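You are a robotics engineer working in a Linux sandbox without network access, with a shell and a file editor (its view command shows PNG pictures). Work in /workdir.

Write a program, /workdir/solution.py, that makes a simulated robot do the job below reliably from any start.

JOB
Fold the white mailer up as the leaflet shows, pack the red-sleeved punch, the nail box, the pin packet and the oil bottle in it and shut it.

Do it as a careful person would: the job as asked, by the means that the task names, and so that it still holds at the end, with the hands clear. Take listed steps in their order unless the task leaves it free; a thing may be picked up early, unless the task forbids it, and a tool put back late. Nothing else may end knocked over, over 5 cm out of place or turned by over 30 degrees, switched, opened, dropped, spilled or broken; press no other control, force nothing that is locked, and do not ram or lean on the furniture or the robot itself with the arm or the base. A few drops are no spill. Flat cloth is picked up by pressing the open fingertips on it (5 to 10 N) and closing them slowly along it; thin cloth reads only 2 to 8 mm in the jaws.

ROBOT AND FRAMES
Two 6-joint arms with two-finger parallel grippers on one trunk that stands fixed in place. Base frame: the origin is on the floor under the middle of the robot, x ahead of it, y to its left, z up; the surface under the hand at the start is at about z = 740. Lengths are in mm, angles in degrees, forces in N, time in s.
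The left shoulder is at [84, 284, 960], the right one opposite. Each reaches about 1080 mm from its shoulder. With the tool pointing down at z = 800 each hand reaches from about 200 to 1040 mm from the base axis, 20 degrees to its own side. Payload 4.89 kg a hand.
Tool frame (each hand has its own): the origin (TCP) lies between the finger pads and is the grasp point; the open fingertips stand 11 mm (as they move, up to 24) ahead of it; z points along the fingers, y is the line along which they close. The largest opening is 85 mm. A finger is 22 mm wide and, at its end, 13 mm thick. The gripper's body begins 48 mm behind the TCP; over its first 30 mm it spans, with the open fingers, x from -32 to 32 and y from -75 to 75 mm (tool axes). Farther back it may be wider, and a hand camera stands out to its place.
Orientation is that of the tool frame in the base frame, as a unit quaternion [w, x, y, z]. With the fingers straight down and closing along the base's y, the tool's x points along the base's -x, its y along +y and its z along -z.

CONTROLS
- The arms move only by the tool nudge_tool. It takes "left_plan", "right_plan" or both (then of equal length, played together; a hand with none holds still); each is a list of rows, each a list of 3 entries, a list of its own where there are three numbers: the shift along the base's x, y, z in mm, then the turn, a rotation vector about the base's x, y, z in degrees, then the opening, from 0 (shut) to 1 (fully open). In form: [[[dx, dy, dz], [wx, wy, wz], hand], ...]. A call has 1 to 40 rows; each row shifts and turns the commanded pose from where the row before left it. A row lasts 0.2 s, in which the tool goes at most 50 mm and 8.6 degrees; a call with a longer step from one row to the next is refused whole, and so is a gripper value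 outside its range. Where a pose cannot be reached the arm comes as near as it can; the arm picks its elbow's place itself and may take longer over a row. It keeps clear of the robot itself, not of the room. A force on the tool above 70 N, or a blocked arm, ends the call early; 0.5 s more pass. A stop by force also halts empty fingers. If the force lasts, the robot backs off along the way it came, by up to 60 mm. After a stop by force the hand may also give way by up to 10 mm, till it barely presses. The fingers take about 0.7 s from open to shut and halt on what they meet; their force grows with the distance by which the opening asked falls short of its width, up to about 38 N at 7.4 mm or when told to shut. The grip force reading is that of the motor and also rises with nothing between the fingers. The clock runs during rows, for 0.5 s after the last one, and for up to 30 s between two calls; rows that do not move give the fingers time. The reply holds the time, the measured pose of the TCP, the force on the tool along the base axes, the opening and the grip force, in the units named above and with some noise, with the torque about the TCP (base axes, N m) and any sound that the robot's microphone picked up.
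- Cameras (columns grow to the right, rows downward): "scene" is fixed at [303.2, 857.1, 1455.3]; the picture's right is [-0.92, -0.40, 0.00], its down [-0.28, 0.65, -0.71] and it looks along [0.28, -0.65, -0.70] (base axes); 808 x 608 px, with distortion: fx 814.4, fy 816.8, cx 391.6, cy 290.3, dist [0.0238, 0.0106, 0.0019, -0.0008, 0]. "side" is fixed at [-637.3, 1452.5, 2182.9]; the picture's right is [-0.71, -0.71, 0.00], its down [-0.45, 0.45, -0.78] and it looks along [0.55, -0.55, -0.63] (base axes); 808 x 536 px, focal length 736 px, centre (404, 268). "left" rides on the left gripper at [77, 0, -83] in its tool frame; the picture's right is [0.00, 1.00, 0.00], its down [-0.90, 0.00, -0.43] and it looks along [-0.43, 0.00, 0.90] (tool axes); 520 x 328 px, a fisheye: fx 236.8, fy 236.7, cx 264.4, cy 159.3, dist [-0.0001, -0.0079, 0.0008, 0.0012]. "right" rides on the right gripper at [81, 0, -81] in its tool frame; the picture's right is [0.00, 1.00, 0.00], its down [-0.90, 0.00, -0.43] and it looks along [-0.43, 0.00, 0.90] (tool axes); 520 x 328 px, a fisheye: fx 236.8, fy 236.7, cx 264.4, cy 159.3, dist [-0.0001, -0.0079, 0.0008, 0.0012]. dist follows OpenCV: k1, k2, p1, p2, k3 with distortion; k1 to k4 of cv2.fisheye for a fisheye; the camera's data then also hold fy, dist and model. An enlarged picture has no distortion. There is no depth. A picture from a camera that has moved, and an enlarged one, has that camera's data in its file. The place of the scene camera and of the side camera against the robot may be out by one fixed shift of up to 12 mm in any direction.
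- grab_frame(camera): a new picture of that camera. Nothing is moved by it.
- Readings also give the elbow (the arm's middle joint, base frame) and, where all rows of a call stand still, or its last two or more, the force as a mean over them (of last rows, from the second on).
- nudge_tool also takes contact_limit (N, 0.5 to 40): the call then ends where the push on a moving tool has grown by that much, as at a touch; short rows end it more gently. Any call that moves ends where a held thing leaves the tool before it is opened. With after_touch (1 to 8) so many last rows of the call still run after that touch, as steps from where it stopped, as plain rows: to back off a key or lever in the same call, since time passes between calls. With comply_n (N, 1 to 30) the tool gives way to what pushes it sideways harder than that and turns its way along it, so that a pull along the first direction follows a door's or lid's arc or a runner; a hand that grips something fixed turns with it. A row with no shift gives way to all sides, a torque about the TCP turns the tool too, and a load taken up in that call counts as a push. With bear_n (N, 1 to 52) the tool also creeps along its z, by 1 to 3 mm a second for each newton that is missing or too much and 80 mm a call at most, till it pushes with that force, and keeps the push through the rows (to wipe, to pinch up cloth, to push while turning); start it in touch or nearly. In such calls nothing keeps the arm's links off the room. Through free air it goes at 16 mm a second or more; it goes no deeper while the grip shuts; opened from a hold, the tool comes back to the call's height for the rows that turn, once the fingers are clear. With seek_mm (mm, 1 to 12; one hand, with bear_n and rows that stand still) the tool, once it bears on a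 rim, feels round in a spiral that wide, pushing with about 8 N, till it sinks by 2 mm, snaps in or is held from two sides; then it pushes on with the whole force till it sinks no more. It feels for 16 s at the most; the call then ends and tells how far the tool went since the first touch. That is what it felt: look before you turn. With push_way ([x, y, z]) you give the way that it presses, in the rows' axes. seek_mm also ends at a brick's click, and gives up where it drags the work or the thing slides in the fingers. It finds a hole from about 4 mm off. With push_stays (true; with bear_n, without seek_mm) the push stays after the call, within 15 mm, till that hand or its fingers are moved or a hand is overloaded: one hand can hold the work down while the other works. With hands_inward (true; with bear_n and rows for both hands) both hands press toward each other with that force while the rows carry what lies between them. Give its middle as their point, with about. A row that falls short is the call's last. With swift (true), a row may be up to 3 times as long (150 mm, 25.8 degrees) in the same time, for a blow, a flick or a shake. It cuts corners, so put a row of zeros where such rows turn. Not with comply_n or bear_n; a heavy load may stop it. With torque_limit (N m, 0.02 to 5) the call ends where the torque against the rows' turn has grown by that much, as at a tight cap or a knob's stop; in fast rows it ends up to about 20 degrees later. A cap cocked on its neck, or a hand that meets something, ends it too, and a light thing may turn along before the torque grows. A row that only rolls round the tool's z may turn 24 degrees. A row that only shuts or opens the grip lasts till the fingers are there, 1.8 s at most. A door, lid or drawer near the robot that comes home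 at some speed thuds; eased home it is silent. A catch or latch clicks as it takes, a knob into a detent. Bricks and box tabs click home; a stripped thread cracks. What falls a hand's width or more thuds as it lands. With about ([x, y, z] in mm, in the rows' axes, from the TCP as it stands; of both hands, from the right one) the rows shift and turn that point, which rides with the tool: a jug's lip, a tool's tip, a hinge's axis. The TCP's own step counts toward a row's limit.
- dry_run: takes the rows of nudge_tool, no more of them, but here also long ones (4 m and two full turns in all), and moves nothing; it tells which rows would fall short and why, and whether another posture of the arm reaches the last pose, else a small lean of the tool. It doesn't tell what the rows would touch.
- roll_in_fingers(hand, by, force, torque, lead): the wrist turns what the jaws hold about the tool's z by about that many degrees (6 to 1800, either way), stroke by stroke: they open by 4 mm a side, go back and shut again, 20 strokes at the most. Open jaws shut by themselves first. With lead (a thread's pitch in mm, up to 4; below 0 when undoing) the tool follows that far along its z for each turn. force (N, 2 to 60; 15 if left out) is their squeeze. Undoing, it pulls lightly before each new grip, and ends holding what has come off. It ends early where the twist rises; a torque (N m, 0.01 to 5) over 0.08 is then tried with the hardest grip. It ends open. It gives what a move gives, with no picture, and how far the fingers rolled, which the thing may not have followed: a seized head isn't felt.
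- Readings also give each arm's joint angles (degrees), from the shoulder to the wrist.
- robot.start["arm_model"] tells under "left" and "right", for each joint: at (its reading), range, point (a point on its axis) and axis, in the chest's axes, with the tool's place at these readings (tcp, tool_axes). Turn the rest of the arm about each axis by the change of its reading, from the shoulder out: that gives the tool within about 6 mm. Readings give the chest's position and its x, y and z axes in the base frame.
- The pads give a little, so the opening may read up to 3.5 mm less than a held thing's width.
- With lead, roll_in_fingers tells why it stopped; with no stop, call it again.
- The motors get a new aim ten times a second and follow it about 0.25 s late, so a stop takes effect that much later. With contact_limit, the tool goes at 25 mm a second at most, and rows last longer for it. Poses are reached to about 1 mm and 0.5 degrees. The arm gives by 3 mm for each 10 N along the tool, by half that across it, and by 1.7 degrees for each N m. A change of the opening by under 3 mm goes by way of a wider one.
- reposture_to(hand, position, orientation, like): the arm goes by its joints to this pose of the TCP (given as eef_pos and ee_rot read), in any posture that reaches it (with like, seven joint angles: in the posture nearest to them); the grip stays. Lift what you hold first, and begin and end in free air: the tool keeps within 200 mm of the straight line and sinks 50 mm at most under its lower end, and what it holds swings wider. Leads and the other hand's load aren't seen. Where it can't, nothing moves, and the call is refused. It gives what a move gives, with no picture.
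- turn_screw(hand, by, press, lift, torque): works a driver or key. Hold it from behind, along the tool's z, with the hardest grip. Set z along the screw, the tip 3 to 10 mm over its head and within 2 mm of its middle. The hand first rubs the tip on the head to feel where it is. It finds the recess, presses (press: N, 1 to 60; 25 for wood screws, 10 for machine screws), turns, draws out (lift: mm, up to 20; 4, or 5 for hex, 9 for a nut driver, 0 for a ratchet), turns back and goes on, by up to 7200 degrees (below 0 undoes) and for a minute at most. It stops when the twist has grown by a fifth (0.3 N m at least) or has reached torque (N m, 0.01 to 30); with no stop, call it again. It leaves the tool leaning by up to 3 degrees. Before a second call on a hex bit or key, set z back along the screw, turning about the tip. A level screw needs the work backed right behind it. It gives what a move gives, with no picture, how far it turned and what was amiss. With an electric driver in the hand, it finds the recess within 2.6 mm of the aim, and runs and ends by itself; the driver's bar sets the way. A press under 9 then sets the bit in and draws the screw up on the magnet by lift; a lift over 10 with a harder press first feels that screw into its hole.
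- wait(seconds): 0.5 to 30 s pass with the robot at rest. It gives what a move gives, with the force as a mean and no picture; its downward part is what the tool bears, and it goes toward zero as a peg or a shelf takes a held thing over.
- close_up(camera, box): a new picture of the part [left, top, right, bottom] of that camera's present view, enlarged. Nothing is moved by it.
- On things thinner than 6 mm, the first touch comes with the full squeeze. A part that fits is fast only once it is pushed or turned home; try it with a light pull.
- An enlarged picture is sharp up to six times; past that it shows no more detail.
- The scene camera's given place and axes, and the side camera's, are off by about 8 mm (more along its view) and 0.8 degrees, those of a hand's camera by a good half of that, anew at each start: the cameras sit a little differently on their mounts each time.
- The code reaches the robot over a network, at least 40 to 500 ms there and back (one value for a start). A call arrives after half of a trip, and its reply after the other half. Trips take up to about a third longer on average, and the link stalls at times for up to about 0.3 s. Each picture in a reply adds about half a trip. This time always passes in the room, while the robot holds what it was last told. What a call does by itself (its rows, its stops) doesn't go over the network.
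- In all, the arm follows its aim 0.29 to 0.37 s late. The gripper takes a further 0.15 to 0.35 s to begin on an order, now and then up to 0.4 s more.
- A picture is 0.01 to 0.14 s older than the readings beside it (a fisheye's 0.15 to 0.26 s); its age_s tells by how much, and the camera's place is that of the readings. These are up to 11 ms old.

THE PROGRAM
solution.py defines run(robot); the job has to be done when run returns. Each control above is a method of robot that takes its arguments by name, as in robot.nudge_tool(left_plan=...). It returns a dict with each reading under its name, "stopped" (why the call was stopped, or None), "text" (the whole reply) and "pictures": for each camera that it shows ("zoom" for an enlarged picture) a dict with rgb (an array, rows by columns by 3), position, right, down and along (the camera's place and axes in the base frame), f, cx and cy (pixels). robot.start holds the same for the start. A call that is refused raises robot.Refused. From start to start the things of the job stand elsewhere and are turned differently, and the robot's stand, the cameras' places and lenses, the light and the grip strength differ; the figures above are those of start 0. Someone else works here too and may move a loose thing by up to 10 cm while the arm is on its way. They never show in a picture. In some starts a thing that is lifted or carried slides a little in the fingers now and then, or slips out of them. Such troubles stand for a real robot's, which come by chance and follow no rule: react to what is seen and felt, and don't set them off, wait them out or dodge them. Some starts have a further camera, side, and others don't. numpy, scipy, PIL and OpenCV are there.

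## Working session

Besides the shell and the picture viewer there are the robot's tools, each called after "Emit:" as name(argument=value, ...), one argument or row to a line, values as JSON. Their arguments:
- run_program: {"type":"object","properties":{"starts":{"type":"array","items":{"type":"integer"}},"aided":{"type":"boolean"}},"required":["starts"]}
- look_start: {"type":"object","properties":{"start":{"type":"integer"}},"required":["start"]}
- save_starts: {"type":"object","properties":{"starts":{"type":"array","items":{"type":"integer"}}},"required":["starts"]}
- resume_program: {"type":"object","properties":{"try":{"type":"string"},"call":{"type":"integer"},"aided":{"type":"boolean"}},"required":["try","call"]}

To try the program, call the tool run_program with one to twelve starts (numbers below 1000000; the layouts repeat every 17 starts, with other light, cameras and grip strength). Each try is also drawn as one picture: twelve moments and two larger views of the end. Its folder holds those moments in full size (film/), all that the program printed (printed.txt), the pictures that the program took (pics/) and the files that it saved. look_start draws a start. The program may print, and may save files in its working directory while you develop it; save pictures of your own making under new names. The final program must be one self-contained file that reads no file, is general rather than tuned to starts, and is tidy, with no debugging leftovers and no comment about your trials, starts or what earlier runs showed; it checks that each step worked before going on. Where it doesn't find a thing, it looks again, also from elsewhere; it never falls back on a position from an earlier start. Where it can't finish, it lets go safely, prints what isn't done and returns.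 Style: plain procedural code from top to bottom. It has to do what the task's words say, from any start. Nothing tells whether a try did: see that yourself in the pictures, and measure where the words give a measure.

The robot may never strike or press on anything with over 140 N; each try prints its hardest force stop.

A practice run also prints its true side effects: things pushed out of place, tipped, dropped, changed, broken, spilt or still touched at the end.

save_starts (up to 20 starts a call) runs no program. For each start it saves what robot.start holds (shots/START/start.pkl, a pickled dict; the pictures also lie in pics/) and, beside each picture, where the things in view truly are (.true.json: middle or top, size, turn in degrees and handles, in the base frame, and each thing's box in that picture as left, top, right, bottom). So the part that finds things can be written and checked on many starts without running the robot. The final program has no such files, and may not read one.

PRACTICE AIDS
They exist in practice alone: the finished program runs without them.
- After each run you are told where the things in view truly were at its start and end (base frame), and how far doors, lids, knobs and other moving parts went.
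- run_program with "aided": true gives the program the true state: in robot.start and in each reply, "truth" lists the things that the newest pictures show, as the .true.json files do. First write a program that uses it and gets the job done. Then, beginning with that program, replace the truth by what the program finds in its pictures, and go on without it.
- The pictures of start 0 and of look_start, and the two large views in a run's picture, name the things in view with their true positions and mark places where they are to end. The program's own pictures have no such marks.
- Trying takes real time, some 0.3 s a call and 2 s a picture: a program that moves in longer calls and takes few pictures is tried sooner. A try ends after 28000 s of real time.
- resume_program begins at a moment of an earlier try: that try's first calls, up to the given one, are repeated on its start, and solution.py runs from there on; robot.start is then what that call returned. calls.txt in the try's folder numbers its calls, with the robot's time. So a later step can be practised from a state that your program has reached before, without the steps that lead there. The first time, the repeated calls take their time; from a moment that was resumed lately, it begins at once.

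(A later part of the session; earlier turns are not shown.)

```bash
cd /workdir; cat lib.py; cat e/f1.py
```

```text
import re
import numpy as np
from scipy.spatial.transform import Rotation as Rot
HANDS=('left','right')
S={}
class Abort(Exception): pass
def A(*a): return np.array(a,float)
def unit(v): v=np.asarray(v,float); return v/np.linalg.norm(v)
def rot(axis,deg): return Rot.from_rotvec(unit(axis)*np.radians(deg)).as_matrix()
def qmat(q): return Rot.from_quat([q[1],q[2],q[3],q[0]]).as_matrix()
def meas(h):
    r=S['r']; return np.array(r[h+'_eef_pos'],float),qmat(r[h+'_ee_rot'])
def force(h): return np.array(S['r'][h+'_contact_force'],float)
def sync(h):
    p,R=meas(h); f=force(h)
    if np.linalg.norm(f)>2.5: p=p-.15*f-.15*(f@R[:,2])*R[:,2]
    S[h]=[p,R,S[h][2]]
def init(robot):
    S['robot']=robot; S['r']=robot.start; S['T']={}; S['n']=0
    for h in HANDS:
        S[h]=[0,0,robot.start[h+'_width']/85]; sync(h)
        S[h][2]=min(1,max(0,S[h][2]))
    note(robot.start)
def note(r):
    for t in r.get('truth',[]) or []:
        S['T'][t['name'].replace('white mailer ','')]=dict(t,t=r.get('t'))
def setframe(o=None,yaw=None):
    if o is None:
        m=S['T']['white mailer']; o=m['centre']; yaw=m['yaw']
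    S['o']=A(o[0],o[1],740); S['B']=rot([0,0,1],yaw)
def W(p): return S['o']+S['B']@np.asarray(p,float)
def L(p): return S['B'].T@(np.asarray(p,float)-S['o'])
def tool(cam,z=(0,0,-1)):
    z=unit(z); x=np.asarray(cam,float); x=unit(x-z*(x@z)); return np.stack([x,np.cross(z,x),z],1)
def tiplen(g):
    return np.sqrt(57.2**2-(g*42.5-5.7)**2)-32.8
def swing(z):
    a=np.cross((0,0,-1),z); s=np.linalg.norm(a)
    return np.eye(3) if s<1e-9 else Rot.from_rotvec(a/s*np.arctan2(s,-z[2])).as_matrix()
def split(R):
    """lean (rotation vector) and roll (degrees from camera-toward-robot)"""
    Sw=swing(R[:,2]); x=Sw.T@R[:,0]
    return Rot.from_matrix(Sw).as_rotvec(),np.degrees(np.arctan2(-x[1],-x[0]))
def join(l,a): return Rot.from_rotvec(l).as_matrix()@rot((0,0,1),a)@np.diag([-1.,1,-1])
def poses(h,way,step,turn):
    p,R,g=S[h]; out=[]; mid={'left':-25,'right':25}[h]
    for w in way:
        q=p if w[0] is None else np.asarray(w[0],float); Q=R if w[1] is None else w[1]; k=g if w[2] is None else w[2]
        (l0,a0),(l1,a1)=split(R),split(Q); a0=(a0-mid+180)%360-180+mid; a1=(a1-mid+180)%360-180+mid
        n=int(max(w[3] if len(w)>3 else 1,np.ceil(np.linalg.norm(q-p)/step)))
        while True:
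            Rs=[join(l0+(l1-l0)*i/n,a0+(a1-a0)*i/n) for i in range(n+1)]
            m=np.degrees(Rot.from_matrix([b@a.T for a,b in zip(Rs,Rs[1:])]).magnitude().max())
            if m<=turn: break
            n=max(n+1,int(n*m/turn))
        for i in range(1,n+1): out.append([p+(q-p)*i/n,Rs[i],g+(k-g)*i/n])
        p,R,g=q,Q,k
    return out
def torows(h,ps):
    p,R,g=S[h]; out=[]
    for q,Q,k in ps:
        out.append([(q-p).tolist(),np.degrees(Rot.from_matrix(Q@R.T).as_rotvec()).tolist(),float(min(1,max(0,k)))]); p,R=q,Q
    return out
def go(left=None,right=None,step=45,turn=8,**kw):
    P={h:poses(h,w,step,turn) for h,w in (('left',left),('right',right)) if w}
    n=max(len(p) for p in P.values())
    for h in P: P[h]+=[P[h][-1]]*(n-len(P[h]))
    while n:
        k=min(n,40)
        r=S['robot'].nudge_tool(**{h+'_plan':torows(h,p[:k]) for h,p in P.items()},**kw)
        S['r']=r; note(r); S['n']+=1
        for l in r['text'].split('\n'):
            if not re.match(r"(t:|(left|right)(_| joints allow)|chest|stops so far|stopped|$)",l): print('   TXT',S['n'],l[:220])
        if 'out of reach' in r['text'] or 'passed its limit' in str(r['stopped']): print(r['stopped']); snap(); raise Abort
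        if r['stopped']:
            k=min(k,int(re.search(r'row (\d+)',r['stopped']).group(1)))
            for h in P: S[h][2]=P[h][k-1][2]; sync(h)
            print('   STOP',S['n'],str(r['stopped'])[11:110])
            if 'held thing' not in r['stopped']: return r
            P={h:poses(h,[p[k-1]],step,turn)+p[k:] for h,p in P.items()}
            n=max(len(p) for p in P.values())
            for h in P: P[h]=[P[h][0]]*(n-len(P[h]))+P[h]
            continue
        for h in P: S[h]=list(P[h][k-1]); P[h]=P[h][k:]
        n-=k
    return r
def TP(p,R,g,n=1):
    """waypoint: fingertip middle at p, orientation R (both blank frame)"""
    R=S['B']@R
    return (W(p)-R[:,2]*tiplen(g),R,g,n)
def look(cam='scene'):
    r=S['robot'].grab_frame(camera=cam); note(r); S['n']+=1; return r
def zoom(box,cam='scene'):
    r=S['robot'].close_up(camera=cam,box=[int(b) for b in box]); note(r); S['n']+=1; return r
def show(tag,names=()):
    s=f"{S['n']:3d} {tag:10s} t={S['r']['t']:.0f}"
    for h in HANDS:
        p,R=meas(h); g=S['r'][h+'_width']
        s+=f" |{h[0]} tip{np.round(L(p+R[:,2]*tiplen(g/85)),1).tolist()} F{np.round(S['B'].T@force(h),1).tolist()} w{g}"
    print(s)
    if names: print('       ',{n:(S['T'][n]['now'] if S['T'][n]['t']==S['r']['t'] else str(S['T'][n]['now'])+'?') for n in names if n in S['T']})
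def project(c,P):
    P=np.asarray(P,float); d=P-c['position']
    x=d@c['right']; y=d@c['down']; z=d@c['along']
    f=c['f']; fy=c.get('fy',f); m=c.get('model')
    if m=='fisheye':
        r=np.hypot(x,y)+1e-9; th=np.arctan2(r,z); k=c['dist']; t2=th*th
        td=th*(1+t2*(k[0]+t2*(k[1]+t2*(k[2]+t2*k[3]))))
        a=x/r*td; b=y/r*td
    else:
        z=np.maximum(z,1e-3); a=x/z; b=y/z
        if 'dist' in c:
            k1,k2,p1,p2,k3=c['dist']; r2=np.minimum(a*a+b*b,2); s=1+r2*(k1+r2*(k2+r2*k3))
            a,b=a*s+2*p1*a*b+p2*(r2+2*a*a), b*s+p1*(r2+2*b*b)+2*p2*a*b
    return np.stack([a*f+c['cx'],b*fy+c['cy']],-1)
def snap(p=(0,0,40),half=200,cam='scene'):
    if cam not in S: S[cam]=look(cam)['pictures'][cam]
    c=S[cam]; q=project(c,W(p)); w=c['f']*half/np.linalg.norm(W(p)-c['position'])
    H,Wd=c['rgb'].shape[:2]
    return zoom([max(0,q[0]-w),max(0,q[1]-.75*w),min(Wd,q[0]+w),min(H,q[1]+.75*w)],cam)

def hold(h,p,R,g=0,n=15):
    go(**{h:[TP(A(*p)+A(0,0,40),R,g),TP(A(*p)+A(0,0,6),R,g,2)]})
    r=go(**{h:[(None,None,None,4)]},bear_n=n,push_stays=True); sync(h); return r
def here(h):
    p,R=meas(h); return L(p+R[:,2]*tiplen(S[h][2]))
def ang(*names):
    return ' '.join(f"{''.join(w[0] for w in n.split())}={S['T'][n]['now']}{'' if S['T'][n]['t']==S['r']['t'] else '?'}" for n in names if n in S['T'])
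def brief(tag,h,*names):
    m=S['T']['white mailer']
    f=lambda v,d=1:','.join(f'{x:.{d}f}' for x in v)
    print(f"{S['n']} {tag} {h[0]} tip {f(here(h))} F {f(S['B'].T@force(h))} oF {f(S['B'].T@force(HANDS[h=='left']),0)}",ang(*names),'M',f(L(m['centre']),0),int(m['yaw']),m['tilt'])
def print(*a):
    with open('log.txt','a') as f: f.write(' '.join(str(x) for x in a)+'\n')
def tail(r): print('      ',[l[:200] for l in r['text'].split('\n') if not l.startswith(('t:','left','right','chest'))])

def drag_to(h,xy):
    D=tool((0,-1,0))
    for i in range(6):
        setframe(); d=A(xy[0],xy[1],740)-S['o']
        if np.linalg.norm(d)<5: break
        d=S['B'].T@d*2; d*=min(1,110/np.linalg.norm(d))
        a=A(0,30,0)-d/2
        go(**{h:[TP(a+A(0,0,40),D,0,2),TP(a+A(0,0,9),D,0,2),(None,None,None,2)]})
        go(**{h:[(None,None,None,6)]},bear_n=14,push_stays=True); sync(h)
        go(**{h:[(S[h][0]+S['B']@d,None,None,8)]},bear_n=14,push_stays=True); sync(h)
        go(**{h:[(S[h][0]+A(0,0,40),None,None,2)]})
    setframe()
def sd(a): return np.sin(np.radians(a))
def cd(a): return np.cos(np.radians(a))
def PT(p,R,g,ox=0,oy=0,n=1):
    return TP(A(*p)-ox*R[:,0]-oy*R[:,1],R,g,n)
STILL=lambda n:(None,None,None,n)
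DOWN=tool((0,-1,0))
def press(h,p,R,g=0,n=22,up=60):
    go(**{h:[TP(A(*p)+A(0,0,up),R,g,2),TP(A(*p)+A(0,0,5),R,g,3),STILL(2)]})
    go(**{h:[STILL(7)]},bear_n=n,push_stays=True,push_way=[0,0,-1]); sync(h)
def rise(h,d=60):
    sync(h); go(**{h:[(S[h][0]+A(0,0,6),None,None,1),(S[h][0]+A(0,0,d),None,None,1)]})
def wv(v): return (S['B']@A(*v)).tolist()

def dry(tag,left=None,right=None):
    P={h:poses(h,w,60,15) for h,w in (('left',left),('right',right)) if w}
    n=max(len(p) for p in P.values())
    for h in P: P[h]+=[P[h][-1]]*(n-len(P[h]))
    r=S['robot'].dry_run(**{h+'_plan':torows(h,p) for h,p in P.items()})
    print(tag,r['text'][:400].replace('\n',' | '))

def run(robot):
    init(robot)
    try: main()
    except Abort: print('ABORT',S['n'])
def side(s):
    S['s']=s; return ('left','right')[::s]
def lean(deg,toward,cam=None):
    t=unit(A(*toward)); z=-(t*sd(deg)+A(0,0,cd(deg)))
    return tool(t if cam is None else cam,z)
def AT(p,R,g=0,ox=0,oy=0,n=1):
    """fingertip point (ox,oy across the tool) at p; mirrored by S['s']; g in mm"""
    m=A(S['s'],1,1); g=g/85
    p=A(*p)-ox*R[:,0]-oy*R[:,1]
    return TP(p*m,tool(R[:,0]*m,R[:,2]*m),g,n)
def UP(h,d,n=1): return (S[h][0]+A(0,0,d),None,None,n)
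def bear(h,n,rows=6,g=None):
    r=go(**{h:[(None,None,None if g is None else g/85,rows)]},bear_n=n,push_stays=True,push_way=[0,0,-1]); sync(h); return r
def wid(h): return S['r'][h+'_width']
def st(tag,h,*names):
    m=S['T']['white mailer']; f=lambda v,d=0:','.join(f'{x:.{d}f}' for x in v)
    print(f"{S['n']} {tag} {h[0]} tip {f(here(h))} w{wid(h)} F {f(S['B'].T@force(h),1)} oF {f(S['B'].T@force(HANDS[h=='left']))}",ang(*names),'M',f(L(m['centre'])),int(m['yaw']),m['tilt'])
def via(h,w,z=1000):
    a=S[h][0].copy(); a[2]=max(a[2],z); b=w[0].copy(); b[2]=max(b[2],z)
    return [(a,None,None),(b,w[1],w[2]),w]
def slot_pinch(h):
    R=lean(45,(-1,0,0),(1,0,0)); kw=dict(bear_n=5,push_stays=True,push_way=[0,0,-1])
    go(**{h:via(h,AT((103,0,50),R,48,-11),900)+[AT((103,0,7),R,48,-11,n=3),STILL(2)]})
    bear(h,5,6); p=S[h][0].copy(); d=S['B'][:,0]*S['s']
    go(**{h:[(p-6*d,None,None,4),(p,None,None,4),(None,None,26/85,8),STILL(4)]},**kw); sync(h); st('pinch',h)
    if wid(h)<33: raise Abort
    return R
def place(x,y):
    H,P=side(S['s']); setframe(); R=slot_pinch(H)
    go(**{H:[UP(H,45,4)]})
    setframe((x,y),-90)
    go(**{H:[AT((101,0,45),R,26,-11)]},step=20,turn=4)
    return R
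QB=lean(48,(cd(22),sd(22),0),(0,0,1))
def back(a,out=0): return AT(A(72,59+195*cd(a)+8*sd(a),195*sd(a)-14*cd(a))+out*A(cd(22),sd(22),0),QB,0,11)
def first_bends(R):
    H,P=side(S['s']); FW='front wall'; N=('back wall','lid','tuck flap')
    Q=lean(35,(0,-1,0))
    def front(a):
        e=A(85,-59-60*cd(a)-1.5*sd(a),1.5+60*sd(a)-1.5*cd(a))
        d=Q[:,2] if a<55 else A(0,cd(a),-sd(a))
        return AT(e+10*d,Q,0,-11)
    go(**{P:via(P,AT((85,-150,25),Q,0,-11),900)+[front(24)]}); st('under',P,FW)
    if wid(H)<33: raise Abort
    go(**{H:[AT((101,0,3),R,26,-11,n=8),STILL(1)]}); bear(H,15,4); st('down',H,FW)
    go(**{P:[front(a) for a in range(28,73,4)]+[STILL(1)]}); st('f72',P,FW)
    go(**{P:[front(a) for a in range(64,23,-8)]+[AT((85,-135,35),Q,0,-11),AT((100,-130,110),lean(15,(0,-1,0)),0,-11)]}); st('rel',P,FW)
    go(**{H:[AT((101,0,55),R,26,-11,n=5)]})
    go(**{P:[AT((230,-100,130),DOWN,0,-11),AT((200,250,130),QB,0,11),back(10,60),back(10)]}); st('under',P,*N)
    go(**{H:[AT((101,0,3),R,26,-11,n=8),STILL(1)]}); bear(H,15,4); st('down',H,*N)
    go(**{P:[back(a) for a in range(14,79,4)]+[STILL(1)]}); st('b78',P,*N); snap()
    go(**{P:[back(a) for a in range(70,25,-6)]+[back(25,70)]}); st('rel',P,*N)
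    go(**{H:[(None,None,48/85,3),UP(H,60,2)]}); st('off',H,FW,*N)
def overbend():
    H,P=side(S['s']); FW='front wall'; N=('back wall','lid','tuck flap'); setframe()
    R=lean(12,(-1,0,0))
    go(**{H:via(H,AT((-205,0,40),R,85,11),930)+[AT((-205,0,7),R,85,11,n=3),STILL(2)]}); bear(H,30,8); st('hold',H)
    go(**{P:[back(25,70),back(25)]+[back(a) for a in range(30,91,5)]}); st('b90',P,*N)
    def over(a,r,t=0,u=70): return AT((u,59+r*cd(a)+1.5*sd(a),1.5+r*sd(a)-1.5*cd(a)),lean(t,(cd(22),sd(22),0),(-1,0,0)),0,0,-8)
    go(**{P:[over(a,195,48*max(0,130-a)/40) for a in range(95,136,5)]})
    def wall(a,r,u=-30): return AT((u,59+r*cd(a)+1.5*sd(a),1.5+r*sd(a)-1.5*cd(a)),lean(25,(0,1,0),(-1,0,0)),0,0,8)
    go(**{P:[wall(133,190,60),wall(131,60),wall(140,50),wall(147,50),STILL(30)]},step=25); st('b147',P,*N); snap()
    go(**{P:[wall(131,60),wall(125,190,60)]+[over(a,200) for a in range(120,89,-10)]+[over(70,220),over(80,290)]},step=25); st('rel',P,*N)
    def front(a,u=-70):
        r=60 if a<90 else 48
        e=A(u,-59-r*cd(a)-1.5*sd(a),1.5+r*sd(a)-1.5*cd(a))-A(0,0,12 if a<90 else 0)
        return AT(e,DOWN,0,-11)
    go(**{P:[AT((0,-140,290),DOWN,0,-11),AT((-70,-140,20),DOWN,0,-11),front(30)]}); st('at',P,FW)
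    go(**{P:[front(a) for a in range(35,121,5)]+[STILL(1)]}); st('f120',P,FW)
    go(**{P:[front(a) for a in range(125,151,5)]+[STILL(34)]}); st('f150',P,FW)
    go(**{P:[front(a) for a in range(143,59,-10)]+[AT((0,-100,150),DOWN,0,-11)]}); st('rel',P,FW,*N)
    go(**{H:[UP(H,6),UP(H,120)]}); snap(); st('end',H,FW,*N)

def nm(n): return ('left ','','right ')[S['s']+1]+n
def wall_pinch(H,u=-55):
    R=lean(8,(-1,0,0))
    go(**{H:via(H,AT((u,-62,85),R,40),900)+[AT((u,-61,30),R,40,n=3),AT((u,-59.5,9),R,12,11,n=4),AT((u,-59,6),R,0,11,n=4),STILL(1)]}); bear(H,20,5); st('wp',H,'front wall')
def let_go(H,g=30):
    go(**{H:[UP(H,3),(None,None,g/85,3),UP(H,110,3)]})
def ears(P):
    N=(nm('front ear'),nm('back ear'),'front wall','back wall')
    def front(a,z=24):
        r=45 if a<=90 else 38; k=np.clip((90-a)/10,-1,1)
        return AT((104.8+r*cd(a)+1.5*sd(a)+13,-59+r*sd(a)-1.5*cd(a)-11*k-(8 if 80<a<100 else 0),z),DOWN)
    go(**{P:via(P,front(-20,90),900)+[front(-20)]+[front(a) for a in range(-10,61,10)]}); st('fe60',P,*N)
    go(**{P:[front(a) for a in range(70,146,10)]+[front(148),STILL(25)]}); st('fe',P,*N)
    go(**{P:[front(a) for a in range(140,59,-20)]+[front(50,110)]}); st('rel',P,*N)
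    def back(a,z=24):
        b=min(a+15,90); R=lean(30-b/9,(cd(b),-sd(b),0)); r=46 if a<=90 else 38; k=np.clip((90-a)/10,-1,1)
        c=A(104.8+r*cd(a)+1.5*sd(a),61.5-r*sd(a)+1.5*cd(a),z)+13*A(sd(b),cd(b),0)-(11*k+(8 if 80<a<100 else 0))*A(cd(b),-sd(b),0)
        return AT(c,R)
    go(**{P:[AT((215,0,110),lean(20,(1,0,0))),AT((215,95,60),lean(30,(1,0,0))),AT((155,95,24),lean(30,(1,0,0)))]+[back(a) for a in range(0,61,10)]}); st('be60',P,*N)
    go(**{P:[back(a) for a in range(70,141,10)]+[back(150),STILL(25)]}); st('be',P,*N); snap((0,0,40),150)
    go(**{P:[back(a) for a in range(140,59,-20)]+[AT((175,15,40),lean(20,(0,-1,0))),AT((200,0,130),DOWN)]}); st('rel',P,*N)
def lift_side(H,P,up=27):
    N=(nm('outer wall'),nm('wall top'),nm('inner wall'),nm('front ear'),nm('back ear'),'back wall')
    E=lambda u,z,t=55,n=1: AT((u,-15,z),lean(t,(1,0,0),(-1,0,1)),0,11,n=n)
    arc=lambda a: E(108.3+78*cd(a)+1.5*sd(a),1.5+78*sd(a)-1.5*cd(a),np.interp(a,(60,90),(55,40)))
    sync(H); p,R,g=S[H]; p=meas(H)[0]
    go(**{H:[(p+A(0,0,up),rot(S['B'][:,1],-7*S['s'])@R,g,5)],P:via(P,E(255,21),860)}); st('lift',H,*N)
    go(**{P:[E(210,21)]}); st('under',P,*N)
    go(**{H:[(p,R,g,6),STILL(1)]}); bear(H,20,5); st('down',H,*N)
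    go(**{P:[E(202,48,55,5),E(185,50,55,4)]+[arc(a) for a in range(42,67,4)]}); st('66',P,*N)
    go(**{P:[arc(a) for a in range(70,91,5)]+[STILL(10)]}); st('90',P,*N)
    if S['T'].get(N[0],{'now':90})['now']<30: raise Abort
    go(**{P:[E(160,75,40),E(240,85,30),AT((245,-15,90),tool((-1,-1,0))),AT((245,0,80),DOWN)]}); st('turn',P,*N)
def ear_hold(H):
    N=('back wall',)
    R=lambda t: lean(t,(0,-1,0))
    go(**{H:via(H,AT((-114,15,100),R(10),46),880)+[AT((-114,30,16),R(8),46,n=4),AT((-105.5,30,16),R(8),0,n=6),STILL(3)]}); st('ear',H,*N)
    go(**{H:[AT((-105.5,27,8),R(18),0,n=4)]}); bear(H,20,6); st('ear',H,*N)
def roll(P):
    N=(nm('outer wall'),nm('wall top'),nm('inner wall'),nm('front ear'),nm('back ear'),'back wall')
    F=lambda u,z,g=0,n=1: AT((u,0,z),DOWN,g,0,g/2+13,n)
    go(**{P:[F(200,66),F(160,80,n=4),F(130,92,n=3),F(110,96,n=3)]}); st('90',P,*N)
    go(**{P:[F(105-(33+b/12)*sd(b)+3*cd(b),64+33*cd(b)+2*sd(b),min(38,b)) for b in range(0,91,10)]+[STILL(2)]}); st('top',P,*N); snap((0,0,40),150)
    G=lambda u,z,o=113,n=1: AT(((u+o)/2,0,z),DOWN,o-u,n=n)
    go(**{P:[G(100-47*sd(t),62-47*cd(t),113) for t in range(75,24,-5)]+[G(82,17,112),STILL(2)]}); st('dn',P,*N)
    go(**{P:[G(90,20.5,110,4),G(96,22.5,110,4),G(100,24,110,4),G(105,24,105,5),STILL(2)]}); st('shut',P,*N)
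    go(**{P:[G(105,20,105,2),G(90,20,120,3),G(90,85,120,2)]}); st('rel',P,*N)
    seat(P)
def seat(P):
    N=(nm('outer wall'),nm('wall top'),nm('inner wall'),'back wall')
    go(**{P:[AT((103,0,85),DOWN,0,n=3),AT((103,0,70),DOWN,0,n=2),STILL(1)]})
    for n in (10,20): bear(P,n,6); st('seat',P,*N)
    go(**{P:[UP(P,30,2)]}); st('rel',P,*N)
def side_hold(H):
    R=lean(10,(0,-1,0))
    go(**{H:via(H,AT((-105,-15,85),R,34),850)+[AT((-105,0,20),R,34,n=3),AT((-105,0,20),R,0,n=4),STILL(2)]}); bear(H,20,5); st('sh',H,'back wall')
def park(h,g=0):
    s=1 if h=='right' else -1
    go(**{h:[(np.r_[S[h][0][:2],max(S[h][0][2],870)],None,None),TP((s*230,-70,150),DOWN,g/85)]})
def carry(H,x,y):
    sync(H); p,R,g=S[H]; p=meas(H)[0]; q=L(p); Q=S['B'].T@R
    setframe((x,y),-90)
    go(**{H:[(p+A(0,0,8),R,g,2),(W(q)+A(0,0,8),S['B']@Q,g,3),(W(q),None,g,2),STILL(1)]},step=20); bear(H,20,4)
```

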